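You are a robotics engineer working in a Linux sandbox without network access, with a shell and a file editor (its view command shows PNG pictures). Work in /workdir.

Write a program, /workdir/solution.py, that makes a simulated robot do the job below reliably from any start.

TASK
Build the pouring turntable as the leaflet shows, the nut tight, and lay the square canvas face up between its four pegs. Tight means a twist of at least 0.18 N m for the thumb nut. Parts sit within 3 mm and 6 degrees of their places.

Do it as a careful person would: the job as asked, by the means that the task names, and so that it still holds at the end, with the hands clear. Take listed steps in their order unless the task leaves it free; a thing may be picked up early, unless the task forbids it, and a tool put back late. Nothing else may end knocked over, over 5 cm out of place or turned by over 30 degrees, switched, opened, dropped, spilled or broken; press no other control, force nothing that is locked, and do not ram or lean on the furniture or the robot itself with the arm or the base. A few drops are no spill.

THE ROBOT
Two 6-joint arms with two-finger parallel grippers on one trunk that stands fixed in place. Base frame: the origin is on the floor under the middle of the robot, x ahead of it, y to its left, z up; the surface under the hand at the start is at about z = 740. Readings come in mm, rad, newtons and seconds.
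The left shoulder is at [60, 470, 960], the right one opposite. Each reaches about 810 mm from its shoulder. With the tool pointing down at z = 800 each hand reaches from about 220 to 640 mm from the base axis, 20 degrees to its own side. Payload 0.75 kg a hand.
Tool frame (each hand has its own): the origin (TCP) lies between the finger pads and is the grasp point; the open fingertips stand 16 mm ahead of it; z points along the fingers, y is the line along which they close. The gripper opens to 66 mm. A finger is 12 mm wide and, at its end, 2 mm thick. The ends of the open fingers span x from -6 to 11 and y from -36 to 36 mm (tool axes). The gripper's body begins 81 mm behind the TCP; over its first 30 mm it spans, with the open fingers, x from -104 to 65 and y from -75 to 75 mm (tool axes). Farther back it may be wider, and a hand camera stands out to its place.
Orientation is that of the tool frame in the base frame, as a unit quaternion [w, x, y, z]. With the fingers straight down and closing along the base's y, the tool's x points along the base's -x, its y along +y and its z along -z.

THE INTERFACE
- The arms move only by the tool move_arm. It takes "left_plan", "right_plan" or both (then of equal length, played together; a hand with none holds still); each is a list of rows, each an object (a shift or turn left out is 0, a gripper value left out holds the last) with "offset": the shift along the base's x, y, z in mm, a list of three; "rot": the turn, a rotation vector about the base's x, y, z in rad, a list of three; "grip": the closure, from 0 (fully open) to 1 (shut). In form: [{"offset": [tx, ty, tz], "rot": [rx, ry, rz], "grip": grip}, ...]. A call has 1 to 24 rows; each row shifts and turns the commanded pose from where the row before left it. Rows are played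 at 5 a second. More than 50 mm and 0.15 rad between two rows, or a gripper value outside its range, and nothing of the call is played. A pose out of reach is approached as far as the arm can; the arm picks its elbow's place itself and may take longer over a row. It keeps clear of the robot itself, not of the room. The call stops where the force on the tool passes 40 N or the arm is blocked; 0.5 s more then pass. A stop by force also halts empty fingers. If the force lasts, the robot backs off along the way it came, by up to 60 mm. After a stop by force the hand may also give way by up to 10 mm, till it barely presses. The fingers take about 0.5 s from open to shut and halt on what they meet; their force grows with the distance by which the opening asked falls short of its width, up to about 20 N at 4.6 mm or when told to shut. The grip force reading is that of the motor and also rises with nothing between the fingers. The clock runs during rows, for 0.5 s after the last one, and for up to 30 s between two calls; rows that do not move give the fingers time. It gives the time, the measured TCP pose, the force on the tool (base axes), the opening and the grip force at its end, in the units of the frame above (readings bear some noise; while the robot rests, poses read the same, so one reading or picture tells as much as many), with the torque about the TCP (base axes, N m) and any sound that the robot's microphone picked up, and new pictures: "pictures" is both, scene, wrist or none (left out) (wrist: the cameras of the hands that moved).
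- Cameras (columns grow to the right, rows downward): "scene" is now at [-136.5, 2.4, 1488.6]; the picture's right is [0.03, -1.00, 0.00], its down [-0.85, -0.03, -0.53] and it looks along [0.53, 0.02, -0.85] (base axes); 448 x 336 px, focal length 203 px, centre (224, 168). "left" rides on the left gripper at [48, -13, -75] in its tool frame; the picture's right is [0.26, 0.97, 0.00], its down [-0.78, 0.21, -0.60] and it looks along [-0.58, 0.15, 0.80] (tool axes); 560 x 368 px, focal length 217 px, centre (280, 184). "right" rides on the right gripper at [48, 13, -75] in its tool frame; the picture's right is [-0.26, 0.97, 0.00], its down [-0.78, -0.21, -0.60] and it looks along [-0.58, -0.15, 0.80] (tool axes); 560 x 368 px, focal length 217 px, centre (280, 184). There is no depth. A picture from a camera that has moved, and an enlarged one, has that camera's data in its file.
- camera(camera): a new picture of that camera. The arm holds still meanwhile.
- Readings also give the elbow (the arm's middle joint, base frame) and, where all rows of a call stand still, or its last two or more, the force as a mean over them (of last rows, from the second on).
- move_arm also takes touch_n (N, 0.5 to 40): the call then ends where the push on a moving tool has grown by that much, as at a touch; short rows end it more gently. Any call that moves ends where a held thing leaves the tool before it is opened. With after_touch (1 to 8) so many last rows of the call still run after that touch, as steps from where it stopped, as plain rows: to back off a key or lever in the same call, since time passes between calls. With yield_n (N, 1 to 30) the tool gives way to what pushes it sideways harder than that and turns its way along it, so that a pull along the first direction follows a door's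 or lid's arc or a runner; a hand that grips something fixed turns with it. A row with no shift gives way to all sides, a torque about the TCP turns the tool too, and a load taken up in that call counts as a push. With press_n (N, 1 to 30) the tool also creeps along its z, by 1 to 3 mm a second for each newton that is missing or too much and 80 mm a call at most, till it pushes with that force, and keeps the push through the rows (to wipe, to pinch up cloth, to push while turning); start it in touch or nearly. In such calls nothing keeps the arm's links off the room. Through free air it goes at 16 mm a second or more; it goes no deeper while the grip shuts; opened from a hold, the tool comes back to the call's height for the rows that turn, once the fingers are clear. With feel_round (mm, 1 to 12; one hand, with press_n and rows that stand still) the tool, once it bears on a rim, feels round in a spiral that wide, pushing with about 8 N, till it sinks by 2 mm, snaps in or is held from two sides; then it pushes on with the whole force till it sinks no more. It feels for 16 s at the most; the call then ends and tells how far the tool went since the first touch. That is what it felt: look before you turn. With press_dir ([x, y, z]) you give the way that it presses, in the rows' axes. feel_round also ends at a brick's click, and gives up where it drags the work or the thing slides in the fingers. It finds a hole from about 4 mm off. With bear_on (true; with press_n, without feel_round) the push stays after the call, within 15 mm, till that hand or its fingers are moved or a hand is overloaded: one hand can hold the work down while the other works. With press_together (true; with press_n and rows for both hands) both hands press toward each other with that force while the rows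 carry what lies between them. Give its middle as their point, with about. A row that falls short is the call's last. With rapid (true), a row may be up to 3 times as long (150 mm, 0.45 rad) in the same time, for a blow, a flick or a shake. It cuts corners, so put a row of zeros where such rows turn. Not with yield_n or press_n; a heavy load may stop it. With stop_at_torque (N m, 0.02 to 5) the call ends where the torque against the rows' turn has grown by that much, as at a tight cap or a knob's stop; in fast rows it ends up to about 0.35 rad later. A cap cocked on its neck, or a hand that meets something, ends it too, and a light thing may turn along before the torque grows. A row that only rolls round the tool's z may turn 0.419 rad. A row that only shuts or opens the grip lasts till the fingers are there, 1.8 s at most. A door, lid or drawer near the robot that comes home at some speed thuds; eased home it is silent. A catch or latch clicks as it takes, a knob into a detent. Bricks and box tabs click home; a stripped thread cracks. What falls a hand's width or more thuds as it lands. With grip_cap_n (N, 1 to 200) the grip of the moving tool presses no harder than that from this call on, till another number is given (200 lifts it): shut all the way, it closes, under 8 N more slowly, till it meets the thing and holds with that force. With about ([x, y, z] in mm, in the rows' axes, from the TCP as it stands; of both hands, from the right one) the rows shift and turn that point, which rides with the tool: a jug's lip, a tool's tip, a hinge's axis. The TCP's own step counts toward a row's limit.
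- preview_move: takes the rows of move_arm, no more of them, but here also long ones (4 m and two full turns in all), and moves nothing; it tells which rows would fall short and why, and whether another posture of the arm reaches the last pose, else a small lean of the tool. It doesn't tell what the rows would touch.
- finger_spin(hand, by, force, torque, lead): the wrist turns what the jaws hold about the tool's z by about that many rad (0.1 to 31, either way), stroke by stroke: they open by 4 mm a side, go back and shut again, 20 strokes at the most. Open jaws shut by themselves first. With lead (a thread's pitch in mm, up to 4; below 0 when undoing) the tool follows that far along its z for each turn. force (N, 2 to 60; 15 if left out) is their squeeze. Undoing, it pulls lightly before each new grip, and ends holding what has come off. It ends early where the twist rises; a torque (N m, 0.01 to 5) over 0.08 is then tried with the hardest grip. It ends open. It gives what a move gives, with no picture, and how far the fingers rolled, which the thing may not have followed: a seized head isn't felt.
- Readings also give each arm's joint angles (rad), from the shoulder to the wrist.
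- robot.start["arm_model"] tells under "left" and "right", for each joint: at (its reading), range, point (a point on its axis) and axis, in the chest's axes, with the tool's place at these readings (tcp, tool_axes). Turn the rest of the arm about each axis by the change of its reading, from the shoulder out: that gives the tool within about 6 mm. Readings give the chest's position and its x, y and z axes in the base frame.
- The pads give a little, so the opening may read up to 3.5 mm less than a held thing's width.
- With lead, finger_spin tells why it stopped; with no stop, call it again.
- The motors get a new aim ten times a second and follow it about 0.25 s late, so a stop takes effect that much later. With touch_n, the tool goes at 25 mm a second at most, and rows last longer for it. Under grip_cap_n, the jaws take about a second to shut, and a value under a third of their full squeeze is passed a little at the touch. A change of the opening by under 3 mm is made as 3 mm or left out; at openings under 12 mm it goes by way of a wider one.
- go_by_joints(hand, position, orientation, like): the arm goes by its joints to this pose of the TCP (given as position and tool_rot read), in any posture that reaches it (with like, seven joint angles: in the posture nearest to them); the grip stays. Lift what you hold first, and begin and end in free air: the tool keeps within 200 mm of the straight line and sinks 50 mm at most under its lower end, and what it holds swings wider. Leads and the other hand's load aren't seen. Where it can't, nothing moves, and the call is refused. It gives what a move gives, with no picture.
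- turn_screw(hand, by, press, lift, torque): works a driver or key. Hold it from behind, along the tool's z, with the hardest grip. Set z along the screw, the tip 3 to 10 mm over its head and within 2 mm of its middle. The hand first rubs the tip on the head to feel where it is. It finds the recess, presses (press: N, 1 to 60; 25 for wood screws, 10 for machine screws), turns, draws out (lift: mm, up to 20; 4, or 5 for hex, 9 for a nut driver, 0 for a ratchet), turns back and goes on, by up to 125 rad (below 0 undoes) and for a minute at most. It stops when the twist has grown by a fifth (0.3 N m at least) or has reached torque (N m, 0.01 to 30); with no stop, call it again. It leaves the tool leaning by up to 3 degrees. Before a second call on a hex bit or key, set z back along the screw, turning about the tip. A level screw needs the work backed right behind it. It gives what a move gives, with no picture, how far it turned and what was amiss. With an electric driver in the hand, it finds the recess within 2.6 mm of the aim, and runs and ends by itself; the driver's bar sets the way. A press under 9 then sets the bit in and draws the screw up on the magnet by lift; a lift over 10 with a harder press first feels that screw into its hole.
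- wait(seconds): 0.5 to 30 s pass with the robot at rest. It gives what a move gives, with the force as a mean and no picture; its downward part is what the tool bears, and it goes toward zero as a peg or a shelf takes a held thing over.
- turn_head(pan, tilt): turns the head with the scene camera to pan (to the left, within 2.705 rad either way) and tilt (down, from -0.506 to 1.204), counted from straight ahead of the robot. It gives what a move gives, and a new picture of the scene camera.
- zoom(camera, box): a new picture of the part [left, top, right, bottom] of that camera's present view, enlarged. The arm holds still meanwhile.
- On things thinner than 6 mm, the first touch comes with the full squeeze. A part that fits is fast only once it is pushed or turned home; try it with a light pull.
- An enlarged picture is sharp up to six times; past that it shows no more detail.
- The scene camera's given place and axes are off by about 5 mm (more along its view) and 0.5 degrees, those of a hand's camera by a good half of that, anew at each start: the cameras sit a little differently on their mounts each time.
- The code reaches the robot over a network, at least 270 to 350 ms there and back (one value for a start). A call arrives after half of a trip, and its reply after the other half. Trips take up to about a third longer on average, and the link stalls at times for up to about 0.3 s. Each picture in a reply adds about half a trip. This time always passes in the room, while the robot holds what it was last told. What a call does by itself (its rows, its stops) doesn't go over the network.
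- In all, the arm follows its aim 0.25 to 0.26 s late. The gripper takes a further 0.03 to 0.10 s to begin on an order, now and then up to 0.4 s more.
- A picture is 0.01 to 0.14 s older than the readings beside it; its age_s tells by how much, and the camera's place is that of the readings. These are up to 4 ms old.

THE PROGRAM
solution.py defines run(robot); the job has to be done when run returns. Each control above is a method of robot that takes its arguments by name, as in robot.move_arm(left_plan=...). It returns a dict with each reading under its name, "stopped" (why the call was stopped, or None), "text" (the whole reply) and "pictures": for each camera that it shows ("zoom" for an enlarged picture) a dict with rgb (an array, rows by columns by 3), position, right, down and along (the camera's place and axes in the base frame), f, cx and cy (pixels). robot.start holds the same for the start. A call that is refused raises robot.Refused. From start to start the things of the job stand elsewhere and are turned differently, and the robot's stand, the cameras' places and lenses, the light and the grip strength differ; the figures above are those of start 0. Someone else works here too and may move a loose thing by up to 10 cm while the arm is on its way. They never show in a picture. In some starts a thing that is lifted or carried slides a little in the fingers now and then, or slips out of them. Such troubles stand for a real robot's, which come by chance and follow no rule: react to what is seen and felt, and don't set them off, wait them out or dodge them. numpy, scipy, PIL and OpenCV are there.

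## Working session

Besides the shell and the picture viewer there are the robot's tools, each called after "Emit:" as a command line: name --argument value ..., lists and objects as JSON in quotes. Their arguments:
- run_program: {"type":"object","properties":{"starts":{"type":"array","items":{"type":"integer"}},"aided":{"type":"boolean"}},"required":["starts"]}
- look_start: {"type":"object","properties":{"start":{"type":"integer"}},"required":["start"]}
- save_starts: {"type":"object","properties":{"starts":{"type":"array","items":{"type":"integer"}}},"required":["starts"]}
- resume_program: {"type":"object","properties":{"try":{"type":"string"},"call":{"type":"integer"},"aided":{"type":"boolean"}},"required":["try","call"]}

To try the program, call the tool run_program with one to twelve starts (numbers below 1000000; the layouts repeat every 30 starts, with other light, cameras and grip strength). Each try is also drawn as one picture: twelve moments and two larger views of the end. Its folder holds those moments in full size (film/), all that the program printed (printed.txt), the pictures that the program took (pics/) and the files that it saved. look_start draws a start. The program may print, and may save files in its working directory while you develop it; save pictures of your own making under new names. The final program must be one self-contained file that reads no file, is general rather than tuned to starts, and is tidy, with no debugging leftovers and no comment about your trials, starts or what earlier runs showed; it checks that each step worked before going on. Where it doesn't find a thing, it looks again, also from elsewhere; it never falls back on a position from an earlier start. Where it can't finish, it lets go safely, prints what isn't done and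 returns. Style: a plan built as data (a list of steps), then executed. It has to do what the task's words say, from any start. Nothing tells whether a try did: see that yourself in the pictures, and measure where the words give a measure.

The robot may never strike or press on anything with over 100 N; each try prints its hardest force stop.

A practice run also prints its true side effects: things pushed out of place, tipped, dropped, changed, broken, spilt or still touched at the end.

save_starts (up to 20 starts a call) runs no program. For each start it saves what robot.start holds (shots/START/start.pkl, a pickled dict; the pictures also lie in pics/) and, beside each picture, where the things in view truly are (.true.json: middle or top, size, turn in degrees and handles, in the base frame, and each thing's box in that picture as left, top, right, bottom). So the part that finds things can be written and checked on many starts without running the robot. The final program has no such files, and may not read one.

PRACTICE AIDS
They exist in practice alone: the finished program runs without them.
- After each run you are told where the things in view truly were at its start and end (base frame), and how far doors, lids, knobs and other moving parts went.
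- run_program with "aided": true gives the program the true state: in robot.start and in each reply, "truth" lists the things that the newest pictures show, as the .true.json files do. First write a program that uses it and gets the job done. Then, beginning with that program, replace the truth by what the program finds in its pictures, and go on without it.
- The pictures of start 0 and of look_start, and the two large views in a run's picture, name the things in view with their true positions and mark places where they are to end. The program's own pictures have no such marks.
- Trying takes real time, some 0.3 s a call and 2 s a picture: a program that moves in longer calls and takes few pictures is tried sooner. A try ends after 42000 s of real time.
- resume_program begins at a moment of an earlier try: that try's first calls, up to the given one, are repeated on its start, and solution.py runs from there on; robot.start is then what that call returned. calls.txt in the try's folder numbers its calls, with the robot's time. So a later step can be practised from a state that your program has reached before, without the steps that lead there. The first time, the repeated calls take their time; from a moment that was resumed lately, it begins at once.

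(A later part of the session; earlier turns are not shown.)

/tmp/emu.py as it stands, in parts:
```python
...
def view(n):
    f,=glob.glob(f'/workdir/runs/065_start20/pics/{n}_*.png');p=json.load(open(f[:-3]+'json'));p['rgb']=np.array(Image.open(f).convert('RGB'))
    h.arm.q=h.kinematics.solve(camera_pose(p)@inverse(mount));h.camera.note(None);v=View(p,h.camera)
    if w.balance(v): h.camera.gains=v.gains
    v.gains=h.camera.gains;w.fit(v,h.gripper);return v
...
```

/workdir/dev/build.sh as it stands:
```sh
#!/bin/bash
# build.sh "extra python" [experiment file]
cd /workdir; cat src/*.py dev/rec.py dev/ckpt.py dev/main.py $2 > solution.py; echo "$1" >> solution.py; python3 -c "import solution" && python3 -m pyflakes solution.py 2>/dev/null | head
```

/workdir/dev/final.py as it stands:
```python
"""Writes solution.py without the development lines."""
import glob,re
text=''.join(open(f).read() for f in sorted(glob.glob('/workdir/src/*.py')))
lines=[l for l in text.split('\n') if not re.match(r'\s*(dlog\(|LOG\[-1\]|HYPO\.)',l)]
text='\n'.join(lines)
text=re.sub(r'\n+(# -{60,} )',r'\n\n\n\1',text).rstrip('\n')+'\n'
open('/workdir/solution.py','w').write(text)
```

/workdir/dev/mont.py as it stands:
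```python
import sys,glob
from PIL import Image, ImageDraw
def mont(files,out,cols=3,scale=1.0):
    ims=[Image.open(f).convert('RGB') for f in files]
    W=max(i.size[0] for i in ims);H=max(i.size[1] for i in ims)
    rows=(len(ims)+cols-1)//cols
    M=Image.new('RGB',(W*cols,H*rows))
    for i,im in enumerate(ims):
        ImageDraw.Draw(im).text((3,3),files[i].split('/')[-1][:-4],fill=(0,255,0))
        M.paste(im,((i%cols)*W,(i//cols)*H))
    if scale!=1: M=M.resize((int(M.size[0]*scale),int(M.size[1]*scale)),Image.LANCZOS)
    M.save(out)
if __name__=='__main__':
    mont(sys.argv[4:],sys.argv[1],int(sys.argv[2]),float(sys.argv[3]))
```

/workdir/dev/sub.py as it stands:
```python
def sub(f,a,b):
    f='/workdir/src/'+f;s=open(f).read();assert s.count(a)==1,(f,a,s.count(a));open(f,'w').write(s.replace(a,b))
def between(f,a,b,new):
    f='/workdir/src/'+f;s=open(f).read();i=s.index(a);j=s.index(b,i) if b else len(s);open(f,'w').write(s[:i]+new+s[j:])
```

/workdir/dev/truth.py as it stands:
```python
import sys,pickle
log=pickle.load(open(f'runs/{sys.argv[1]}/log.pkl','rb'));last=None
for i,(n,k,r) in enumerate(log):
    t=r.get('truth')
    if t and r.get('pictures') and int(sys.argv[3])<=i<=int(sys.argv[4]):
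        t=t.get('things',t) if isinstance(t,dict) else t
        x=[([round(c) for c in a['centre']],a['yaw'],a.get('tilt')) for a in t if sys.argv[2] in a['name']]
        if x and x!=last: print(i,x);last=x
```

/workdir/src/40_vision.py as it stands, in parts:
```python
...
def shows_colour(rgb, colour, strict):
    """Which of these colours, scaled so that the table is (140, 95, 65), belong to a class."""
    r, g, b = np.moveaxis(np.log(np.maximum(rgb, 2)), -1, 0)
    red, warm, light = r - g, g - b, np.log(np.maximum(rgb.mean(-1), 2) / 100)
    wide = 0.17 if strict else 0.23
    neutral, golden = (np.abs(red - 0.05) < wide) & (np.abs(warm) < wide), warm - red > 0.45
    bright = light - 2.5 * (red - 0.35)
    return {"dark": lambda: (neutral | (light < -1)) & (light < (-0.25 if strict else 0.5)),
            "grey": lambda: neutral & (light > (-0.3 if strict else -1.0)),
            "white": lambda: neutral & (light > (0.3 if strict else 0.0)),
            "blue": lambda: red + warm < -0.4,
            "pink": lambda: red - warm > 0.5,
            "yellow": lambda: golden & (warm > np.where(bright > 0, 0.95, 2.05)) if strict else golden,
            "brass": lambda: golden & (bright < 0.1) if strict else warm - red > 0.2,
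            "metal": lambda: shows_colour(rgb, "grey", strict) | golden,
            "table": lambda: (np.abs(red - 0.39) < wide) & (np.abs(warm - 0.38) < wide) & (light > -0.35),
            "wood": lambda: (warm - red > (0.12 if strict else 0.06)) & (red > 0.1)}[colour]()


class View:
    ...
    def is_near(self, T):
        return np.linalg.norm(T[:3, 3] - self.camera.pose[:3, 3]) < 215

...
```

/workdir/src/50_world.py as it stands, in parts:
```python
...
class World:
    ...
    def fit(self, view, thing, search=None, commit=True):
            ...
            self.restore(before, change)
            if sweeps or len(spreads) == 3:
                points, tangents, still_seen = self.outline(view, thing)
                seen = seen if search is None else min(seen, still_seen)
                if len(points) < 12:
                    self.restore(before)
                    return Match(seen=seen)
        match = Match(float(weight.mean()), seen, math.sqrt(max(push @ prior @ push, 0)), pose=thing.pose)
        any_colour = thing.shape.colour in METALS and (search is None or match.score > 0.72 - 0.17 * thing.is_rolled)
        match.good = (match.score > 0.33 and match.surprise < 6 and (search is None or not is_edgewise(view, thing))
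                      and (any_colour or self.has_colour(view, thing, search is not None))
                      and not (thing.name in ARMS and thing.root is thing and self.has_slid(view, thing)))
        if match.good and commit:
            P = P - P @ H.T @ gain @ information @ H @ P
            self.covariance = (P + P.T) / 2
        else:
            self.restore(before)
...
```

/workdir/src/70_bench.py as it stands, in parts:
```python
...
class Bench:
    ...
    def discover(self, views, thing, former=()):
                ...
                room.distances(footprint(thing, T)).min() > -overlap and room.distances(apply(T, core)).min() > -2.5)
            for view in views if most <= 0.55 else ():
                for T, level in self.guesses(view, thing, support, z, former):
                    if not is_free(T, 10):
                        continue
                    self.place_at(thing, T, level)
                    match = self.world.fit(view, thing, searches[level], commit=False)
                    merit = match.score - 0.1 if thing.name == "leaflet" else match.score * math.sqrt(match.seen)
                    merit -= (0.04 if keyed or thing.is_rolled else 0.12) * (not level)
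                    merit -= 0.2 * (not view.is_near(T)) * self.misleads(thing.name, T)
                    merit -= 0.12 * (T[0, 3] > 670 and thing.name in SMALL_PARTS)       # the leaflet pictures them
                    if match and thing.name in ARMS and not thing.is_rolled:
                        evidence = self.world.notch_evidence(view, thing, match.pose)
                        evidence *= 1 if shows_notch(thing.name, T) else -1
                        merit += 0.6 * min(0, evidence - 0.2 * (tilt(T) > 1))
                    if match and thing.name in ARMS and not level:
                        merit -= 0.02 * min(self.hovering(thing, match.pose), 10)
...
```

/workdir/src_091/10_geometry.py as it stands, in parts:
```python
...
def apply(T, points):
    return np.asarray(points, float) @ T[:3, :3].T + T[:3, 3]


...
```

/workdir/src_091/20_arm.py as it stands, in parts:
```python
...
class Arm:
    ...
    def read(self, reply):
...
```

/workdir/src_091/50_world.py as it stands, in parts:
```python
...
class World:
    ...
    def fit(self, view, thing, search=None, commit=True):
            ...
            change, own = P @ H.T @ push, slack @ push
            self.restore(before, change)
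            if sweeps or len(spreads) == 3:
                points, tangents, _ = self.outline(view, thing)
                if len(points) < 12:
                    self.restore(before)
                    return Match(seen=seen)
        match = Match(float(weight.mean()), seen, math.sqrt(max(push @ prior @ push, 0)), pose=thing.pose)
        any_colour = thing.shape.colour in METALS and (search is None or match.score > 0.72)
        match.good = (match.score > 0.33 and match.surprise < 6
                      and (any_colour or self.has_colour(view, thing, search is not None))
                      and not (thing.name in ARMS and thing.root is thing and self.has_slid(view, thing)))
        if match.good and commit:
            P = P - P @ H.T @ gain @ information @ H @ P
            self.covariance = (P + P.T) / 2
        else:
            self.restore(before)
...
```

```bash
cd /workdir && python3 - <<'E'
exec(open('/workdir/dev/sub.py').read())
sub('50_world.py','''match.score > 0.72 - 0.17 * thing.is_rolled)''','''match.score > 0.72)''')
sub('40_vision.py','''strict) | golden,''','''strict) | golden & (warm > 0.9),''')
sub('70_bench.py','''(0.04 if keyed or thing.is_rolled else 0.12) * (not level)''','''(0.04 if keyed or thing.is_rolled and view.is_near(T) else 0.12) * (not level)''')
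E
dev/build.sh "" ; W=150 timeout 570 python3 dev/disc.py 'runs/095_start20/disc_003*.pkl' 'runs/094_start15/disc_0052*.pkl'  'runs/094_start20/disc_00[458]*.pkl' 2>&1 | cut -c1-230; echo; W=70 timeout 400 python3 dev/disc.py 'runs/094_start1[46789]/disc_*_13.pkl' 'runs/094_start1[46789]/disc_*_8.pkl' | cut -c1-170 | head -40
```

```text
094_start15/disc_0052_8 s 18s    bearing None  (0, 0):0.32 (0, 2):0.33 (15, 0):0.05! (15, 2):0.06! (57, 0):0.23! (57, 2):0.32 | bearing:[468, 187, 756] y-156 t90
094_start20/disc_0048_8 s 18s    bearing None  (0, 2):0.32 (15, 0):0.04! (15, 2):0.06! (57, 0):0.33! (57, 2):0.13! | bearing:[390, 151, 756] y-88 t90
094_start20/disc_0052_8 l 10s merit 0.46 tilt 90 D  bearing [386. 150. 757.] (1.2,-0.9,1.1) (0, 0):0.29! (0, 2):0.46 (0, 1):0.21! (16, 2):0.28 (15, 0):0.02! (15, 2):0.27! (15, 1):0.00! (57, 0):0.20! | bearing:[390, 151, 756] y-88 
094_start20/disc_0055_8 l 2s merit 0.71 tilt 90   bearing [386. 151. 758.] (1.7,-0.2,1.8) (0, 2):0.71 (0, 0):0.14! | bearing:[390, 151, 756] y-88 t90
094_start20/disc_0081_8 l 1s merit 0.64 tilt 90   bearing [397. 151. 757.] (1.3,0.0,1.2) (0, 0):0.29! (0, 2):0.64 | bearing:[390, 151, 756] y-88 t90
094_start20/disc_0089_8 s 14s    bearing None  (0, 2):0.32 (15, 2):0.09! (15, 0):0.12! (57, 0):0.24! (57, 2):0.13! | bearing:[390, 151, 756] y-88 t90
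095_start20/disc_0032_8 l 9s    bearing None  (0, 0):0.15! (0, 2):0.10! (57, 0):0.15! (57, 1):0.08! (57, 2):0.29 | bearing:[390, 151, 756] y-88 t90
095_start20/disc_0035_8 l 1s merit 0.6 tilt 90   bearing [396. 150. 756.] (0.2,-1.0,0.7) (0, 0):0.24! (0, 2):0.60 | bearing:[390, 151, 756] y-88 t90
095_start20/disc_0039_8 l 5s merit 0.49 tilt 90 D  bearing [386. 150. 756.] (1.1,-0.7,0.4) (0, 2):0.49 (57, 0):0.10! | bearing:[390, 151, 756] y-88 t90

094_start14/disc_0045_8 s 2s merit 0.87 tilt 0 D  bearing [370. 134. 740.] (1.3,2.5,0.5) (0, 0):0.87 (0, 2):0.34 | bearing:[369, 132, 745] y84 t0
094_start14/disc_0049_8 l 4s merit 0.79 tilt 0   bearing [371. 134. 740.] (2.1,2.4,0.7) (0, 0):0.79 (0, 1):0.54 (0, 2) | bearing:[369, 132, 745] y84 t0
094_start14/disc_0506_13 s 2s merit 0.74 tilt 0 D  nut [ 452. -229.  748.] (4.2,1.7,0.5) (8, 0):0.74 (8, 2):0.52 | nut:[448, -231, 753] y53 t0
094_start14/disc_0510_13 r 4s merit 0.68 tilt 0   nut [ 452. -228.  748.] (3.9,3.3,0.5) (8, 0):0.68 (8, 1):0.48 (8, 2): | nut:[448, -231, 753] y53 t0
094_start16/disc_0046_8 s 2s merit 0.88 tilt 0 D  bearing [371. 108. 740.] (1.0,1.4,0.5) (0, 0):0.88 (0, 2):0.42 | bearing:[370, 107, 745] y-113 t0
094_start16/disc_0050_8 l 4s merit 0.79 tilt 0   bearing [371. 108. 740.] (0.7,1.3,0.7) (0, 0):0.79 (0, 1):0.55 (0, 2) | bearing:[370, 107, 745] y-113 t0
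094_start16/disc_0406_13 s 2s merit 0.68 tilt 0 D  nut [ 514. -191.  748.] (1.8,-0.6,0.5) (8, 0):0.68 (8, 2):0.49 | nut:[512, -190, 753] y-83 t0
094_start16/disc_0410_13 r 3s merit 0.69 tilt 0   nut [ 515. -192.  748.] (2.7,-1.6,0.7) (8, 0):0.69 (8, 1):0.50 (8, 2) | nut:[512, -190, 753] y-83 t0
094_start17/disc_0046_8 s 2s merit 0.9 tilt 0 D  bearing [370. 130. 740.] (-0.1,-0.5,0.5) (0, 0):0.90 (0, 2):0.43 | bearing:[370, 131, 745] y-140 t0
094_start17/disc_0050_8 l 4s merit 0.82 tilt 0   bearing [370. 131. 740.] (0.2,-0.0,0.7) (0, 0):0.82 (0, 1):0.57 (0, 2 | bearing:[370, 131, 745] y-140 t0
094_start17/disc_0488_13 s 2s merit 0.77 tilt 0 D  nut [ 459. -196.  748.] (0.2,-1.3,0.5) (8, 0):0.77 (8, 2):0.57 | nut:[459, -195, 753] y-113 t0
094_start17/disc_0492_13 r 3s merit 0.78 tilt 0   nut [ 459. -194.  748.] (-0.4,0.6,0.5) (8, 0):0.78 (8, 1):0.57 (8, 2) | nut:[459, -195, 753] y-113 t0
094_start18/disc_0047_8 s 3s merit 0.88 tilt 0 D  bearing [439.  62. 740.] (-3.9,-2.0,0.5) (0, 2):0.36 (0, 0):0.88 | bearing:[443, 64, 745] y-149 t0
094_start18/disc_0051_8 l 5s merit 0.87 tilt 0   bearing [439.  62. 740.] (-4.0,-2.2,0.7) (0, 0):0.87 (0, 1):0.41 (0,  | bearing:[443, 64, 745] y-149 t0
094_start18/disc_0388_13 s 2s merit 0.73 tilt 0 D  nut [ 506. -207.  748.] (-3.7,-2.7,0.5) (8, 0):0.73 (8, 2):0.52 | nut:[510, -204, 753] y-68 t0
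094_start18/disc_0392_13 r 3s merit 0.7 tilt 0   nut [ 506. -206.  748.] (-4.0,-2.4,0.5) (8, 0):0.70 (8, 1):0.54 (8, 2 | nut:[510, -204, 753] y-68 t0
094_start19/disc_0048_8 s 3s merit 0.89 tilt 0 D  bearing [384. -61. 740.] (-6.4,-4.4,0.5) (0, 2):0.44 (0, 0):0.89 | bearing:[390, -57, 745] y2 t0
094_start19/disc_0053_8 r 4s merit 0.87 tilt 0   bearing [384. -62. 740.] (-5.8,-5.2,0.7) (0, 0):0.87 (0, 1):0.63 (0,  | bearing:[390, -57, 745] y2 t0
094_start19/disc_0445_13 s 2s merit 0.76 tilt 0 D  nut [ 490. -239.  748.] (-7.2,-5.3,0.5) (8, 0):0.76 (8, 2):0.52 | nut:[497, -234, 753] y-83 t0
094_start19/disc_0449_13 r 3s merit 0.69 tilt 0   nut [ 491. -239.  748.] (-6.5,-5.3,0.5) (8, 0):0.69 (8, 1):0.55 (8, 2 | nut:[497, -234, 753] y-83 t0
```

```bash
cd /workdir && grep -v "slid\|scene:" runs/094_start25/log.txt | grep -v "^  File\|^     *[~^]\|^    [a-zA-Z]\|Traceback" | sed -n '/INJECT pink/,/== put the washer/p' | grep "discover pink arm \[\|TROUBLE\|^move\|^rescue\|^drag\|merit\|\*pink" | cut -c1-150 | head -40; python3 dev/truth.py 094_start25 pink 280 520 | tail -5
```

```text
!! TROUBLE the right hand was stopped: the held thing left the tool
  merit 0.47 tilt 0
  discover pink arm [ 333. -223.  740.] (6.8,-2.7,-8.1) (0, 0):0.47
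  merit 0.67 tilt 90
  discover pink arm [ 340. -212.  755.] (7.4,5.2,-1.8) (0, 0):0.41! (0, 1):0.02 (8, 0):0.30! (8, 1):0.47 (8, 2):0.67 (8, 3):0.39 (8, 4):0.47!
rescue right 2.69 [ 29.8  -11.74   4.52] [ 0.01 -0.02 -1.  ] [-0.01  0.02  1.  ]
#304 pic71 right: blue arm! 0.00/0.0, foot 0.60/1.2(3.1,4.6,0.5), *pink arm! 0.42/3.1(7.4,5.2,-1.7)
#305 pic72 right: *pink arm! 0.34/3.0(7.4,5.1,-1.7)
  merit 0.51 tilt 90
  discover pink arm [ 335. -213.  755.] (2.9,3.9,0.2) (0, 0):0.30 (0, 1):0.15! (8, 0):0.22! (8, 1):0.21! (8, 2):0.51 (8, 3):0.24! (8, 4):0.22! (18, 0)
!! TROUBLE the pink arm is not where it should be
  merit 0.7 tilt 90
  discover pink arm [ 336. -213.  755.] (3.8,3.9,0.2) (0, 0):0.40 (0, 1):0.01 (8, 0):0.30 (8, 1):0.47 (8, 2):0.70 (8, 3):0.41 (8, 4):0.48!
rescue right 2.08 [26.2  12.    6.95] [ 0.   -0.01 -1.  ] [-0.    0.01  1.  ]
#320 pic79 right: foot 0.62/1.3(3.1,4.7,0.5), *pink arm! 0.66/2.3(3.7,3.8,0.2)
#321 pic80 right: foot 0.53/0.2(3.1,4.7,0.5), *pink arm! 0.59/1.4(3.7,3.8,0.2)
!! TROUBLE the pink arm is not where it should be
  merit 0.7 tilt 90
  discover pink arm [ 340. -211.  753.] (7.4,6.6,-4.0) (0, 0):0.41 (0, 1):0.20! (8, 0):0.34! (8, 1):0.46 (8, 2):0.70 (8, 3):0.40 (8, 4):0.49!
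rescue right 2.84 [-29.8  -11.62   4.02] [-0.01  0.03 -1.  ] [ 0.01 -0.03  1.  ]
#338 pic87 right: *pink arm! 0.23/2.0(7.5,6.5,-4.1)
#339 pic88 right: *pink arm! 0.31/3.9(7.5,6.5,-4.1)
  merit 0.51 tilt 90
  discover pink arm [ 336. -214.  754.] (3.2,2.6,-1.0) (0, 0):0.37 (0, 1):0.11! (8, 0):0.18 (8, 1):0.30! (8, 2):0.47 (8, 3):0.24 (8, 4):0.25! (18, 0):
!! TROUBLE the pink arm is not where it should be
  merit 0.69 tilt 90
  discover pink arm [ 336. -213.  755.] (3.8,3.6,0.2) (0, 0):0.40 (0, 1):0.17! (8, 0):0.30 (8, 1):0.48 (8, 2):0.69 (8, 3):0.40 (8, 4):0.48!
rescue right 2.11 [-26.2   12.     6.96] [ 0.   -0.01 -1.  ] [0. 0. 1.]
#355 pic95 right: *pink arm 0.64/1.4(3.8,3.4,0.2)
#358 pic96 right: *pink arm! 0.65/1.6(3.8,3.4,0.2)
#359 pic97 right: *pink arm! 0.63/1.5(3.9,3.4,0.2)
  merit 0.54 tilt 90
  discover pink arm [ 337. -215.  755.] (4.1,2.0,-0.5) (0, 0):0.38 (8, 0):0.26! (8, 1):0.39! (8, 2):0.61! (8, 3):0.33! (8, 4):0.28! (18, 0):0.24! (18,
!! TROUBLE the pink arm is not where it should be
  merit 0.7 tilt 90
  discover pink arm [ 336. -214.  756.] (3.8,3.4,0.5) (0, 0):0.44 (0, 1):0.01 (8, 0):0.40! (8, 1):0.47 (8, 2):0.70 (8, 3):0.40 (8, 4):0.49!
rescue right 3.51 [-33.27  11.7   10.58] [ 0.38 -0.16 -0.91] [-0.42  0.17  1.  ]
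#375 pic104 right: foot 0.58/1.4(3.6,4.0,0.4), *pink arm 0.74/1.0(4.0,3.2,0.2)
#380 pic105 right: foot 0.38/1.0(3.5,3.9,0.4), *pink arm 0.70/0.8(4.1,3.2,-0.1)
  merit 0.81 tilt 0
437 [([321, 7, 843], 25.0, 0)]
449 [([326, 14, 871], 25.0, 3)]
452 [([322, 8, 841], 26.0, 0)]
467 [([323, 10, 817], 26.0, 1)]
472 [([323, 9, 816], 26.0, 0)]
```

```bash
cd /workdir && sed -n '/INJECT pink/,/== put the washer/p' runs/094_start25/log.txt | grep -B2 "pic79\|pic80\|pic96\|pic97" | grep "slid\|pic" | cut -c1-150; python3 dev/mont.py /tmp/m.png 2 0.9 runs/094_start25/ov079.jpg runs/094_start25/ov096.jpg
```

```text
   slid pink arm -100 [0.04 0.01 0.23] (3.8,3.3,1.6)
   slid pink arm -100 [0.02 0.02 0.23] (3.7,3.9,0.4)
#320 pic79 right: foot 0.62/1.3(3.1,4.7,0.5), *pink arm! 0.66/2.3(3.7,3.8,0.2)
   slid pink arm -100 [0.03 0.06 0.23] (3.1,5.3,-1.4)
   slid pink arm -100 [0.05 0.06 0.23] (3.5,4.1,0.1)
#321 pic80 right: foot 0.53/0.2(3.1,4.7,0.5), *pink arm! 0.59/1.4(3.7,3.8,0.2)
   slid pink arm 100 [0.11 0.15 0.12] (4.1,2.3,-0.9)
   slid pink arm 100 [0.11 0.15 0.29] (3.9,3.3,-0.1)
#358 pic96 right: *pink arm! 0.65/1.6(3.8,3.4,0.2)
   slid pink arm 100 [0.05 0.17 0.11] (4.1,2.4,-0.8)
   slid pink arm 100 [0.05 0.11 0.11] (3.9,3.3,-0.1)
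#359 pic97 right: *pink arm! 0.63/1.5(3.9,3.4,0.2)
```

View /tmp/m.png

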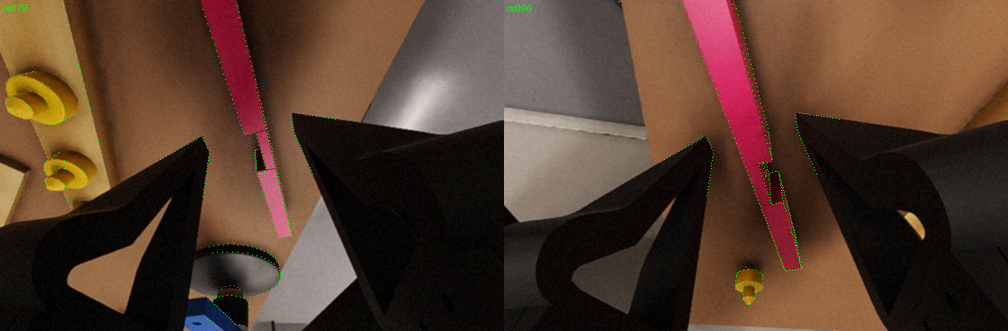

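```bash
cd /workdir && python3 - <<'E'
exec(open('/workdir/dev/sub.py').read())
between('50_world.py','''        near_face = 7 if arm.is_rolled''','''            a, b = (view.project''','''        across = np.array([(0, y, math.copysign(7, eye[2] - 7)) for y in (-9, 0, 9)])       # on the face toward the eye
        if arm.is_rolled and abs(eye[1]) > abs(eye[2] - 7):
            across = np.array([(0, math.copysign(15, eye[1]), z) for z in (-4, 0, 4)])
        for end in (-100, 100):
            inside = apply(arm.pose, across + (0.94 * end, 0, 7))
            beyond = apply(arm.pose, (across if eye[0] / end < 1.1 else -across[::-1]) + (1.1 * end, 0, 7))
''')
E
grep -n "def has_slid" -A20 src/50_world.py | head -24; dev/build.sh ""; W=60 timeout 500 python3 dev/disc.py 'runs/094_start25/disc_03[0-6]*_4.pkl' 2>&1 | cut -c1-170
```

```text
321:    def has_slid(self, view, arm):
322-        """Whether the fit of a cross arm has slid along it, so that the colour stays the same across one of its ends."""
323-        eye = apply(inverse(arm.pose), view.camera.pose[:3, 3])
324-        across = np.array([(0, y, math.copysign(7, eye[2] - 7)) for y in (-9, 0, 9)])       # on the face toward the eye
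325-        if arm.is_rolled and abs(eye[1]) > abs(eye[2] - 7):
326-            across = np.array([(0, math.copysign(15, eye[1]), z) for z in (-4, 0, 4)])
327-        for end in (-100, 100):
328-            inside = apply(arm.pose, across + (0.94 * end, 0, 7))
329-            beyond = apply(arm.pose, (across if eye[0] / end < 1.1 else -across[::-1]) + (1.1 * end, 0, 7))
330-            a, b = (view.project(apply(inverse(view.camera.pose), points)) for points in (inside, beyond))
331-            plain = self.in_sight(view, inside, [arm]) & self.in_sight(view, beyond, [arm])
332-            plain &= np.linalg.norm(a - b, axis=1) > 5
333-            if plain.sum() >= 2:
334-                change = np.log((view.colours(inside[plain]) + 2) / (view.colours(beyond[plain]) + 2))
335-                if np.linalg.norm(change, axis=1).max() < 0.3:
336-                    dlog('   slid', arm.name, end, np.linalg.norm(change, axis=1), _err(arm))
337-                    return True
338-        return False
339-
340-    def notch_evidence(self, view, arm, T):
341-        """How much better the middle of a cross arm at this pose fits a notch than a plain face."""
094_start25/disc_0301_4 r 10s merit 0.67 tilt 90   pink arm [ 340. -212.  755.] (7.4,5.2,-1.8) (0, 0):0.41! (0 | pink arm:[326, -220, 755] y-65 t90
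094_start25/disc_0305_4 r 19s merit 0.51 tilt 90 D  pink arm [ 335. -213.  755.] (2.9,3.9,0.2) (0, 0):0.29 (0,  | pink arm:[326, -220, 755] y-65 t90
094_start25/disc_0317_4 r 10s merit 0.7 tilt 90   pink arm [ 336. -213.  755.] (3.8,3.9,0.2) (0, 0):0.40 (0,  | pink arm:[326, -220, 755] y-65 t90
094_start25/disc_0321_4 r 9s merit 0.62 tilt 90   pink arm [ 333. -207.  757.] (0.7,10.3,1.7) (0, 0):0.44! (8 | pink arm:[326, -220, 755] y-65 t90
094_start25/disc_0329_4 s 13s    pink arm None  (0, 0):0.30! | pink arm:[326, -220, 755] y-65 t90
094_start25/disc_0333_4 r 9s merit 0.7 tilt 90   pink arm [ 340. -210.  752.] (7.8,6.8,-4.8) (0, 0):0.41 (0, | pink arm:[326, -220, 755] y-65 t90
094_start25/disc_0339_4 r 22s merit 0.5 tilt 90 D  pink arm [ 336. -214.  754.] (3.2,2.6,-1.0) (0, 0):0.37 (0, | pink arm:[326, -220, 755] y-65 t90
094_start25/disc_0352_4 r 10s merit 0.69 tilt 90   pink arm [ 336. -213.  755.] (3.8,3.6,0.2) (0, 0):0.40 (0,  | pink arm:[326, -220, 755] y-65 t90
094_start25/disc_0359_4 r 10s merit 0.56 tilt 90 D  pink arm [ 336. -215.  754.] (4.1,2.0,-0.9) (0, 0):0.38 (8, | pink arm:[326, -220, 755] y-65 t90
```

```bash
cd /workdir && rm -f state_*.pkl && cp -r src src_097 && python3 dev/final.py && python3 dev/lint.py; wc -l solution.py; grep -n "dlog\|LOG\|HYPO\|truth\|open(" solution.py | head; awk 'length>125' solution.py | wc -l; cp solution.py final_097.py
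```

```text
undefined set()
unused {'run'}
unused attrs set()
sample 280 {'eye'}
sample 294 {'eye'}
note 1101 {'given'}
2853 solution.py
0
```

Emit:
run_program --starts '[150,151,152,153,154,155,156,157,158,159]'

```text
start 150: the program ran to its end; ended at 1089 s after 661 calls; force stops 0; side effects: none; picture: runs/097_start150/film.png
truly, at the start (base frame, mm): spindle foot middle [435.0, 88.0, 771.0], turned 36.0 degrees; thrust bearing middle [267.0, 98.0, 745.0], turned -167.0 degrees; turntable hub middle [245.0, 301.0, 765.0], turned -17.0 degrees; blue cross arm middle [273.0, -108.0, 747.0], turned 87.0 degrees; pink cross arm middle [199.0, -198.0, 747.0], turned -82.0 degrees; steel washer middle [459.0, -136.0, 757.0], turned -75.0 degrees; canvas peg middle [363.0, -133.0, 763.0], turned -101.0 degrees; canvas peg middle [353.0, -187.0, 763.0], turned -101.0 degrees; canvas peg middle [343.0, -241.0, 763.0], turned -101.0 degrees; canvas peg middle [333.0, -295.0, 763.0], turned -101.0 degrees; square blank canvas middle [424.0, 327.0, 788.0], turned -82.0 degrees; thumb nut middle [474.0, -189.0, 753.0], turned -75.0 degrees; peg block middle [348.0, -214.0, 748.0], turned -101.0 degrees; washer board middle [467.0, -165.0, 748.0], turned -75.0 degrees; canvas stand block middle [424.0, 327.0, 760.0], turned -82.0 degrees; leaflet middle [706.0, 123.0, 873.0], turned -102.0 degrees
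truly, at the end (base frame, mm): spindle foot middle [370.0, -22.0, 771.0], turned 31.0 degrees; turntable hub middle [370.0, -22.0, 806.0], turned -48.0 degrees; blue cross arm middle [369.0, -23.0, 816.0], turned 24.0 degrees; pink cross arm middle [369.0, -23.0, 816.0], turned -65.0 degrees; steel washer middle [369.0, -22.0, 824.0], turned 49.0 degrees; canvas peg middle [404.0, -97.0, 830.0], turned -35.0 degrees; canvas peg middle [444.0, 10.0, 830.0], turned 117.0 degrees; canvas peg middle [295.0, -56.0, 830.0], turned -120.0 degrees; canvas peg middle [335.0, 51.0, 830.0], turned 148.0 degrees; square blank canvas middle [368.0, -23.0, 844.0], turned -66.0 degrees; thumb nut middle [370.0, -22.0, 830.0], turned 51.0 degrees; canvas stand block middle [423.0, 327.0, 760.0], turned -83.0 degrees; peg block middle [346.0, -213.0, 748.0], turned -102.0 degrees; washer board middle [465.0, -157.0, 748.0], turned -75.0 degrees
The nut is tight at 0.27 N m.
The turntable is built and the canvas lies on it.

start 151: the program ran to its end; ended at 1006 s after 658 calls; force stops 0; side effects: none; picture: runs/097_start151/film.png
truly, at the start (base frame, mm): spindle foot middle [344.0, -26.0, 771.0], turned -52.0 degrees; thrust bearing middle [523.0, -56.0, 745.0], turned -89.0 degrees; turntable hub middle [344.0, 352.0, 765.0], turned -14.0 degrees; blue cross arm middle [320.0, -379.0, 747.0], turned -89.0 degrees; pink cross arm middle [247.0, -329.0, 747.0], turned -88.0 degrees; canvas peg middle [384.0, -186.0, 763.0], turned -86.0 degrees; canvas peg middle [388.0, -241.0, 763.0], turned -86.0 degrees; canvas peg middle [392.0, -295.0, 763.0], turned -86.0 degrees; canvas peg middle [396.0, -350.0, 763.0], turned -86.0 degrees; square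 blank canvas middle [337.0, 189.0, 788.0], turned -84.0 degrees; thumb nut middle [563.0, -297.0, 753.0], turned -82.0 degrees; peg block middle [390.0, -268.0, 748.0], turned -86.0 degrees; canvas stand block middle [337.0, 189.0, 760.0], turned -84.0 degrees; washer board middle [559.0, -273.0, 748.0], turned -82.0 degrees; leaflet middle [664.0, 64.0, 873.0], turned -91.0 degrees
truly, at the end (base frame, mm): spindle foot middle [344.0, -25.0, 771.0], turned -52.0 degrees; thrust bearing middle [344.0, -25.0, 775.0], turned -142.0 degrees; turntable hub middle [344.0, -25.0, 806.0], turned -159.0 degrees; blue cross arm middle [344.0, -25.0, 816.0], turned -159.0 degrees; pink cross arm middle [344.0, -25.0, 816.0], turned 112.0 degrees; canvas peg middle [313.0, 51.0, 830.0], turned -109.0 degrees; canvas peg middle [267.0, -54.0, 830.0], turned -51.0 degrees; canvas peg middle [420.0, 4.0, 830.0], turned 145.0 degrees; canvas peg middle [374.0, -101.0, 830.0], turned -49.0 degrees; square blank canvas middle [344.0, -24.0, 844.0], turned -69.0 degrees; peg block middle [387.0, -268.0, 748.0], turned -86.0 degrees; canvas stand block middle [337.0, 189.0, 760.0], turned -84.0 degrees; washer board middle [559.0, -273.0, 748.0], turned -82.0 degrees
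Trying to put the blue arm on the stud: the right hand was stopped: stopped in row 4 (right hand): the held thing left the tool; the commanded pose is now the measured one.
The nut is tight at 0.34 N m.
The turntable is built and the canvas lies on it.

start 152: the program ran to its end; ended at 1243 s after 782 calls; force stops 0; side effects: none; picture: runs/097_start152/film.png
truly, at the start (base frame, mm): spindle foot middle [515.0, 95.0, 771.0], turned -102.0 degrees; thrust bearing middle [390.0, 299.0, 745.0], turned 8.0 degrees; turntable hub middle [310.0, 244.0, 765.0], turned -131.0 degrees; blue cross arm middle [369.0, -142.0, 747.0], turned -90.0 degrees; pink cross arm middle [296.0, -191.0, 747.0], turned -92.0 degrees; steel washer middle [610.0, -69.0, 757.0], turned -101.0 degrees; canvas peg middle [456.0, -74.0, 763.0], turned -96.0 degrees; canvas peg middle [450.0, -129.0, 763.0], turned -96.0 degrees; canvas peg middle [444.0, -183.0, 763.0], turned -96.0 degrees; canvas peg middle [456.0, -376.0, 759.0], turned -152.0 degrees; square blank canvas middle [520.0, 285.0, 788.0], turned -96.0 degrees; thumb nut middle [599.0, -123.0, 753.0], turned -101.0 degrees; peg block middle [447.0, -156.0, 748.0], turned -96.0 degrees; washer board middle [604.0, -98.0, 748.0], turned -101.0 degrees; canvas stand block middle [520.0, 285.0, 760.0], turned -96.0 degrees
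truly, at the end (base frame, mm): spindle foot middle [335.0, 51.0, 771.0], turned -100.0 degrees; thrust bearing middle [335.0, 52.0, 775.0], turned 137.0 degrees; turntable hub middle [335.0, 52.0, 806.0], turned -167.0 degrees; blue cross arm middle [336.0, 52.0, 816.0], turned 16.0 degrees; pink cross arm middle [335.0, 52.0, 816.0], turned 106.0 degrees; steel washer middle [335.0, 51.0, 824.0], turned -42.0 degrees; canvas peg middle [358.0, -27.0, 830.0], turned -78.0 degrees; canvas peg middle [312.0, 130.0, 830.0], turned -37.0 degrees; canvas peg middle [257.0, 29.0, 830.0], turned -56.0 degrees; canvas peg middle [414.0, 74.0, 830.0], turned -179.0 degrees; square blank canvas middle [336.0, 53.0, 844.0], turned -164.0 degrees; thumb nut middle [335.0, 52.0, 830.0], turned -134.0 degrees; canvas stand block middle [523.0, 283.0, 760.0], turned -96.0 degrees; peg block middle [445.0, -158.0, 748.0], turned -97.0 degrees
The nut is tight at 0.29 N m.
The turntable is built and the canvas lies on it.

start 153: the program ran to its end; ended at 1086 s after 660 calls; force stops 0; side effects: none; picture: runs/097_start153/film.png
truly, at the start (base frame, mm): spindle foot middle [507.0, -1.0, 771.0], turned -178.0 degrees; thrust bearing middle [593.0, 180.0, 745.0], turned -141.0 degrees; turntable hub middle [275.0, 92.0, 765.0], turned -22.0 degrees; blue cross arm middle [312.0, -251.0, 747.0], turned 91.0 degrees; pink cross arm middle [253.0, -190.0, 747.0], turned -88.0 degrees; canvas peg middle [388.0, -108.0, 763.0], turned -90.0 degrees; canvas peg middle [388.0, -163.0, 763.0], turned -90.0 degrees; canvas peg middle [388.0, -218.0, 763.0], turned -90.0 degrees; canvas peg middle [508.0, -278.0, 759.0], turned 54.0 degrees; square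 blank canvas middle [419.0, 258.0, 788.0], turned -79.0 degrees; thumb nut middle [548.0, -204.0, 753.0], turned -61.0 degrees; peg block middle [388.0, -190.0, 748.0], turned -90.0 degrees; washer board middle [545.0, -167.0, 748.0], turned -122.0 degrees; canvas stand block middle [419.0, 258.0, 760.0], turned -79.0 degrees
truly, at the end (base frame, mm): spindle foot middle [323.0, 25.0, 771.0], turned -179.0 degrees; turntable hub middle [323.0, 25.0, 806.0], turned -4.0 degrees; blue cross arm middle [323.0, 26.0, 816.0], turned -153.0 degrees; pink cross arm middle [324.0, 26.0, 816.0], turned 117.0 degrees; canvas peg middle [287.0, 99.0, 830.0], turned -111.0 degrees; canvas peg middle [360.0, -47.0, 830.0], turned -79.0 degrees; canvas peg middle [250.0, -11.0, 830.0], turned -47.0 degrees; canvas peg middle [396.0, 63.0, 830.0], turned 35.0 degrees; square blank canvas middle [323.0, 26.0, 844.0], turned -64.0 degrees; canvas stand block middle [419.0, 258.0, 760.0], turned -79.0 degrees; peg block middle [384.0, -193.0, 748.0], turned -90.0 degrees; washer board middle [544.0, -169.0, 748.0], turned -121.0 degrees
The nut is tight at 0.26 N m.
The turntable is built and the canvas lies on it.

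start 154: the program ran to its end; ended at 1117 s after 675 calls; force stops 0; side effects: none; picture: runs/097_start154/film.png
truly, at the start (base frame, mm): spindle foot middle [299.0, 42.0, 771.0], turned 170.0 degrees; thrust bearing middle [209.0, 186.0, 745.0], turned -177.0 degrees; turntable hub middle [427.0, 100.0, 765.0], turned -170.0 degrees; blue cross arm middle [280.0, -203.0, 747.0], turned -84.0 degrees; steel washer middle [480.0, -96.0, 757.0], turned -86.0 degrees; canvas peg middle [360.0, -123.0, 763.0], turned -94.0 degrees; canvas peg middle [356.0, -178.0, 763.0], turned -94.0 degrees; canvas peg middle [352.0, -233.0, 763.0], turned -94.0 degrees; canvas peg middle [315.0, -346.0, 759.0], turned 127.0 degrees; square blank canvas middle [415.0, 253.0, 788.0], turned -115.0 degrees; thumb nut middle [474.0, -170.0, 753.0], turned 104.0 degrees; peg block middle [354.0, -205.0, 748.0], turned -94.0 degrees; washer board middle [482.0, -126.0, 748.0], turned -86.0 degrees; leaflet middle [676.0, 50.0, 873.0], turned -75.0 degrees
truly, at the end (base frame, mm): spindle foot middle [299.0, 43.0, 771.0], turned 170.0 degrees; blue cross arm middle [299.0, 44.0, 816.0], turned 22.0 degrees; pink cross arm middle [299.0, 44.0, 816.0], turned 112.0 degrees; canvas peg middle [268.0, 119.0, 830.0], turned -135.0 degrees; canvas peg middle [223.0, 13.0, 830.0], turned -72.0 degrees; canvas peg middle [329.0, -32.0, 830.0], turned -12.0 degrees; canvas peg middle [374.0, 74.0, 830.0], turned -120.0 degrees; square blank canvas middle [298.0, 43.0, 844.0], turned -68.0 degrees; canvas stand block middle [415.0, 253.0, 760.0], turned -115.0 degrees; peg block middle [350.0, -209.0, 748.0], turned -95.0 degrees; washer board middle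 [486.0, -131.0, 748.0], turned -85.0 degrees
The nut is tight at 0.27 N m.
The turntable is built and the canvas lies on it.

start 155: the program ran to its end; ended at 1773 s after 771 calls; force stops 0; side effects: none; picture: runs/097_start155/film.png
truly, at the start (base frame, mm): spindle foot middle [354.0, 31.0, 771.0], turned -78.0 degrees; thrust bearing middle [236.0, 296.0, 745.0], turned 44.0 degrees; turntable hub middle [216.0, 142.0, 765.0], turned -173.0 degrees; blue cross arm middle [262.0, -210.0, 747.0], turned 89.0 degrees; steel washer middle [497.0, -104.0, 757.0], turned -92.0 degrees; canvas peg middle [362.0, -115.0, 763.0], turned -103.0 degrees; canvas peg middle [349.0, -168.0, 763.0], turned -103.0 degrees; canvas peg middle [337.0, -222.0, 763.0], turned -103.0 degrees; canvas peg middle [324.0, -275.0, 763.0], turned -103.0 degrees; square blank canvas middle [391.0, 306.0, 788.0], turned -104.0 degrees; thumb nut middle [495.0, -159.0, 753.0], turned -92.0 degrees; peg block middle [343.0, -195.0, 748.0], turned -103.0 degrees; washer board middle [496.0, -134.0, 748.0], turned -92.0 degrees; leaflet middle [684.0, 45.0, 873.0], turned -83.0 degrees; canvas stand block middle [391.0, 306.0, 760.0], turned -104.0 degrees
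truly, at the end (base frame, mm): spindle foot middle [354.0, 31.0, 771.0], turned -78.0 degrees; turntable hub middle [354.0, 31.0, 806.0], turned -52.0 degrees; blue cross arm middle [354.0, 31.0, 816.0], turned -154.0 degrees; pink cross arm middle [354.0, 31.0, 816.0], turned 117.0 degrees; steel washer middle [369.0, -452.0, 751.0], turned 179.0 degrees; canvas peg middle [362.0, -115.0, 763.0], turned -103.0 degrees; canvas peg middle [349.0, -168.0, 763.0], turned -103.0 degrees; canvas peg middle [337.0, -222.0, 763.0], turned -103.0 degrees; canvas peg middle [324.0, -275.0, 763.0], turned -103.0 degrees; square blank canvas middle [391.0, 306.0, 788.0], turned -104.0 degrees; thumb nut middle [495.0, -159.0, 753.0], turned -92.0 degrees; canvas stand block middle [391.0, 306.0, 760.0], turned -104.0 degrees; peg block middle [343.0, -195.0, 748.0], turned -103.0 degrees; washer board middle [496.0, -134.0, 748.0], turned -92.0 degrees
Trying to put the thrust bearing on the spindle: the bearing is not where it should be.
Trying to put the pink arm across it: the pink arm is not where it should be.
Trying to put the washer on the stud: the washer is not where it should be.
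Trying to put the washer on the stud: the washer is not in the fingers.
Trying to put the washer on the stud: no washer is to be found.
Trying to put the washer on the stud: no washer is to be found.
Trying to put the washer on the stud: no washer is to be found.
Trying to put the washer on the stud: no washer is to be found.
Trying to put the washer on the stud: no washer is to be found.
Trying to put the washer on the stud: no washer is to be found.
Not done: put the washer on the stud; set the thumb nut on the stud; screw the thumb nut tight; put a peg into the first hole of the blue arm; put a peg into the second hole of the blue arm; put a peg into the first hole of the pink arm; put a peg into the second hole of the pink arm; lay the canvas between the pegs

start 156: the program ran to its end; ended at 1018 s after 648 calls; force stops 0; side effects: none; picture: runs/097_start156/film.png
truly, at the start (base frame, mm): spindle foot middle [361.0, 11.0, 771.0], turned -86.0 degrees; thrust bearing middle [284.0, 332.0, 745.0], turned -14.0 degrees; turntable hub middle [230.0, 147.0, 765.0], turned 124.0 degrees; blue cross arm middle [269.0, -238.0, 747.0], turned -86.0 degrees; steel washer middle [443.0, -156.0, 757.0], turned -91.0 degrees; canvas peg middle [349.0, -132.0, 763.0], turned -86.0 degrees; canvas peg middle [352.0, -187.0, 763.0], turned -86.0 degrees; canvas peg middle [355.0, -242.0, 763.0], turned -86.0 degrees; canvas peg middle [440.0, -373.0, 759.0], turned 158.0 degrees; square blank canvas middle [393.0, 249.0, 788.0], turned -79.0 degrees; thumb nut middle [442.0, -211.0, 753.0], turned -91.0 degrees; washer board middle [442.0, -186.0, 748.0], turned -91.0 degrees; peg block middle [354.0, -214.0, 748.0], turned -86.0 degrees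; leaflet middle [627.0, 54.0, 873.0], turned -100.0 degrees; canvas stand block middle [393.0, 249.0, 760.0], turned -79.0 degrees
truly, at the end (base frame, mm): spindle foot middle [361.0, 11.0, 771.0], turned -86.0 degrees; thrust bearing middle [360.0, 11.0, 775.0], turned 154.0 degrees; turntable hub middle [361.0, 11.0, 806.0], turned 176.0 degrees; blue cross arm middle [361.0, 12.0, 816.0], turned 28.0 degrees; pink cross arm middle [361.0, 11.0, 816.0], turned 118.0 degrees; steel washer middle [361.0, 11.0, 824.0], turned -40.0 degrees; canvas peg middle [399.0, -61.0, 830.0], turned -13.0 degrees; canvas peg middle [289.0, -27.0, 830.0], turned -58.0 degrees; canvas peg middle [323.0, 84.0, 830.0], turned 45.0 degrees; canvas peg middle [433.0, 50.0, 830.0], turned -82.0 degrees; square blank canvas middle [362.0, 11.0, 844.0], turned -61.0 degrees; thumb nut middle [361.0, 11.0, 830.0], turned -118.0 degrees; canvas stand block middle [391.0, 248.0, 760.0], turned -79.0 degrees; peg block middle [352.0, -216.0, 748.0], turned -86.0 degrees; washer board middle [442.0, -184.0, 748.0], turned -90.0 degrees
The nut is tight at 0.25 N m.
The turntable is built and the canvas lies on it.

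start 157: the program ran to its end; ended at 1039 s after 681 calls; force stops 0; side effects: none; picture: runs/097_start157/film.png
truly, at the start (base frame, mm): spindle foot middle [494.0, -16.0, 771.0], turned 106.0 degrees; thrust bearing middle [340.0, 126.0, 745.0], turned 94.0 degrees; turntable hub middle [249.0, 140.0, 765.0], turned -72.0 degrees; blue cross arm middle [330.0, -223.0, 747.0], turned -92.0 degrees; pink cross arm middle [357.0, -432.0, 747.0], turned 152.0 degrees; canvas peg middle [415.0, -165.0, 763.0], turned -91.0 degrees; canvas peg middle [414.0, -220.0, 763.0], turned -91.0 degrees; canvas peg middle [413.0, -275.0, 763.0], turned -91.0 degrees; canvas peg middle [412.0, -330.0, 763.0], turned -91.0 degrees; square blank canvas middle [475.0, 261.0, 788.0], turned -109.0 degrees; thumb nut middle [544.0, -243.0, 753.0], turned -107.0 degrees; peg block middle [413.0, -248.0, 748.0], turned -91.0 degrees; washer board middle [552.0, -219.0, 748.0], turned -107.0 degrees
truly, at the end (base frame, mm): spindle foot middle [374.0, -5.0, 771.0], turned 107.0 degrees; thrust bearing middle [374.0, -6.0, 775.0], turned -20.0 degrees; turntable hub middle [374.0, -6.0, 806.0], turned -177.0 degrees; blue cross arm middle [374.0, -5.0, 816.0], turned 17.0 degrees; pink cross arm middle [374.0, -5.0, 816.0], turned 108.0 degrees; canvas peg middle [296.0, -29.0, 830.0], turned -75.0 degrees; canvas peg middle [452.0, 18.0, 830.0], turned 151.0 degrees; canvas peg middle [399.0, -84.0, 830.0], turned -13.0 degrees; canvas peg middle [349.0, 72.0, 830.0], turned 15.0 degrees; square blank canvas middle [373.0, -5.0, 844.0], turned -164.0 degrees; peg block middle [410.0, -250.0, 748.0], turned -92.0 degrees; canvas stand block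 middle [479.0, 258.0, 760.0], turned -108.0 degrees; washer board middle [555.0, -225.0, 748.0], turned -106.0 degrees
The nut is tight at 0.29 N m.
The turntable is built and the canvas lies on it.

start 158: the program ran to its end; ended at 1095 s after 664 calls; force stops 0; side effects: none; picture: runs/097_start158/film.png
truly, at the start (base frame, mm): spindle foot middle [341.0, 27.0, 771.0], turned -83.0 degrees; thrust bearing middle [379.0, 200.0, 745.0], turned 112.0 degrees; turntable hub middle [272.0, 154.0, 765.0], turned -102.0 degrees; blue cross arm middle [271.0, -212.0, 747.0], turned -89.0 degrees; canvas peg middle [332.0, -110.0, 763.0], turned -87.0 degrees; canvas peg middle [334.0, -165.0, 763.0], turned -87.0 degrees; canvas peg middle [337.0, -219.0, 763.0], turned -87.0 degrees; canvas peg middle [321.0, -337.0, 759.0], turned 17.0 degrees; square blank canvas middle [390.0, 304.0, 788.0], turned -65.0 degrees; thumb nut middle [453.0, -157.0, 753.0], turned -174.0 degrees; peg block middle [336.0, -192.0, 748.0], turned -87.0 degrees; washer board middle [483.0, -142.0, 748.0], turned -107.0 degrees; canvas stand block middle [390.0, 304.0, 760.0], turned -65.0 degrees; leaflet middle [701.0, 172.0, 873.0], turned -83.0 degrees
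truly, at the end (base frame, mm): spindle foot middle [341.0, 27.0, 771.0], turned -83.0 degrees; turntable hub middle [341.0, 28.0, 806.0], turned 149.0 degrees; blue cross arm middle [341.0, 28.0, 816.0], turned 18.0 degrees; pink cross arm middle [341.0, 28.0, 816.0], turned 108.0 degrees; steel washer middle [341.0, 28.0, 824.0], turned -70.0 degrees; canvas peg middle [263.0, 3.0, 830.0], turned -131.0 degrees; canvas peg middle [317.0, 106.0, 830.0], turned 36.0 degrees; canvas peg middle [366.0, -50.0, 830.0], turned -69.0 degrees; canvas peg middle [419.0, 53.0, 830.0], turned -39.0 degrees; square blank canvas middle [340.0, 29.0, 844.0], turned -72.0 degrees; canvas stand block middle [390.0, 308.0, 760.0], turned -66.0 degrees; peg block middle [334.0, -195.0, 748.0], turned -86.0 degrees; washer board middle [480.0, -137.0, 748.0], turned -107.0 degrees
The nut is tight at 0.30 N m.
The turntable is built and the canvas lies on it.

start 159: the program ran to its end; ended at 1151 s after 720 calls; force stops 0; side effects: none; picture: runs/097_start159/film.png
truly, at the start (base frame, mm): spindle foot middle [462.0, 21.0, 771.0], turned 62.0 degrees; thrust bearing middle [404.0, 161.0, 745.0], turned -53.0 degrees; turntable hub middle [309.0, 249.0, 765.0], turned 4.0 degrees; blue cross arm middle [313.0, -167.0, 747.0], turned -89.0 degrees; pink cross arm middle [259.0, -175.0, 747.0], turned -92.0 degrees; canvas peg middle [415.0, -133.0, 763.0], turned -95.0 degrees; canvas peg middle [410.0, -187.0, 763.0], turned -95.0 degrees; canvas peg middle [404.0, -242.0, 763.0], turned -95.0 degrees; canvas peg middle [458.0, -371.0, 759.0], turned -109.0 degrees; square blank canvas middle [463.0, 273.0, 788.0], turned -113.0 degrees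; peg block middle [407.0, -215.0, 748.0], turned -95.0 degrees; washer board middle [542.0, -164.0, 748.0], turned -89.0 degrees; leaflet middle [757.0, 89.0, 873.0], turned -102.0 degrees
truly, at the end (base frame, mm): spindle foot middle [298.0, 29.0, 771.0], turned 61.0 degrees; thrust bearing middle [298.0, 30.0, 775.0], turned -177.0 degrees; turntable hub middle [298.0, 29.0, 806.0], turned 117.0 degrees; blue cross arm middle [299.0, 30.0, 816.0], turned -162.0 degrees; pink cross arm middle [299.0, 30.0, 816.0], turned 108.0 degrees; steel washer middle [298.0, 30.0, 824.0], turned -38.0 degrees; canvas peg middle [273.0, 108.0, 830.0], turned -33.0 degrees; canvas peg middle [324.0, -48.0, 830.0], turned -18.0 degrees; canvas peg middle [376.0, 55.0, 830.0], turned 178.0 degrees; canvas peg middle [221.0, 5.0, 830.0], turned -61.0 degrees; square blank canvas middle [299.0, 30.0, 844.0], turned -161.0 degrees; thumb nut middle [298.0, 29.0, 830.0], turned 62.0 degrees; canvas stand block middle [463.0, 272.0, 760.0], turned -112.0 degrees; peg block middle [404.0, -218.0, 748.0], turned -96.0 degrees; washer board middle [543.0, -167.0, 748.0], turned -88.0 degrees
The nut is tight at 0.26 N m.
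The turntable is built and the canvas lies on it.
```

```bash
cd /workdir; ls runs/097_start155 | tr '\n' ' '; ls runs/097_start155/pics/*.png | sed 's/.*\///; s/.png//' | tr '\n' ' ' | cut -c1-1500
```

```text
calls.txt film film.png pics printed.txt solution.py 000_left 000_right 000_scene 004_scene 005_zoom 006_zoom 007_zoom 010_left 014_left 018_left 022_right 026_right 030_right 036_left 040_left 054_zoom 056_zoom 058_left 067_scene 068_zoom 069_zoom 070_zoom 074_zoom 080_zoom 100_left 107_left 108_zoom 113_left 114_zoom 119_left 122_left 131_zoom 134_zoom 149_left 153_left 154_zoom 159_right 165_right 173_zoom 177_zoom 194_right 201_right 202_zoom 207_right 208_zoom 211_right 212_zoom 218_scene 219_zoom 220_zoom 221_zoom 225_right 226_zoom 232_right 235_right 250_right 253_right 257_right 265_zoom 271_zoom 288_zoom 290_zoom 304_zoom 307_zoom 319_right 324_right 325_zoom 328_right 333_right 340_zoom 343_zoom 352_right 353_zoom 360_scene 361_zoom 362_zoom 363_zoom 371_scene 372_zoom 373_zoom 374_zoom 377_left 378_zoom 380_left 381_zoom 383_left 384_zoom 387_left 388_zoom 390_left 391_zoom 393_left 394_zoom 396_left 397_zoom 399_left 400_zoom 403_left 405_left 406_zoom 408_left 409_zoom 412_left 414_left 415_zoom 418_left 420_left 422_left 423_zoom 425_left 426_zoom 428_left 430_left 433_left 434_zoom 436_left 440_right 444_left 445_zoom 449_left 450_zoom 452_left 453_zoom 456_right 458_right 463_left 464_zoom 468_right 470_right 472_right 475_right 479_left 480_zoom 486_scene 487_zoom 488_zoom 489_zoom 491_left 492_zoom 494_left 495_zoom 497_left 498_zoom 500_left 502_left 505_left 506_zoom 508_left 509_zoom 512_left 514_left 516_left 518_left 520_left 521_zoom 523_left 526_right 531_left 532_zoom 536_right 538_right 540_right 542
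```

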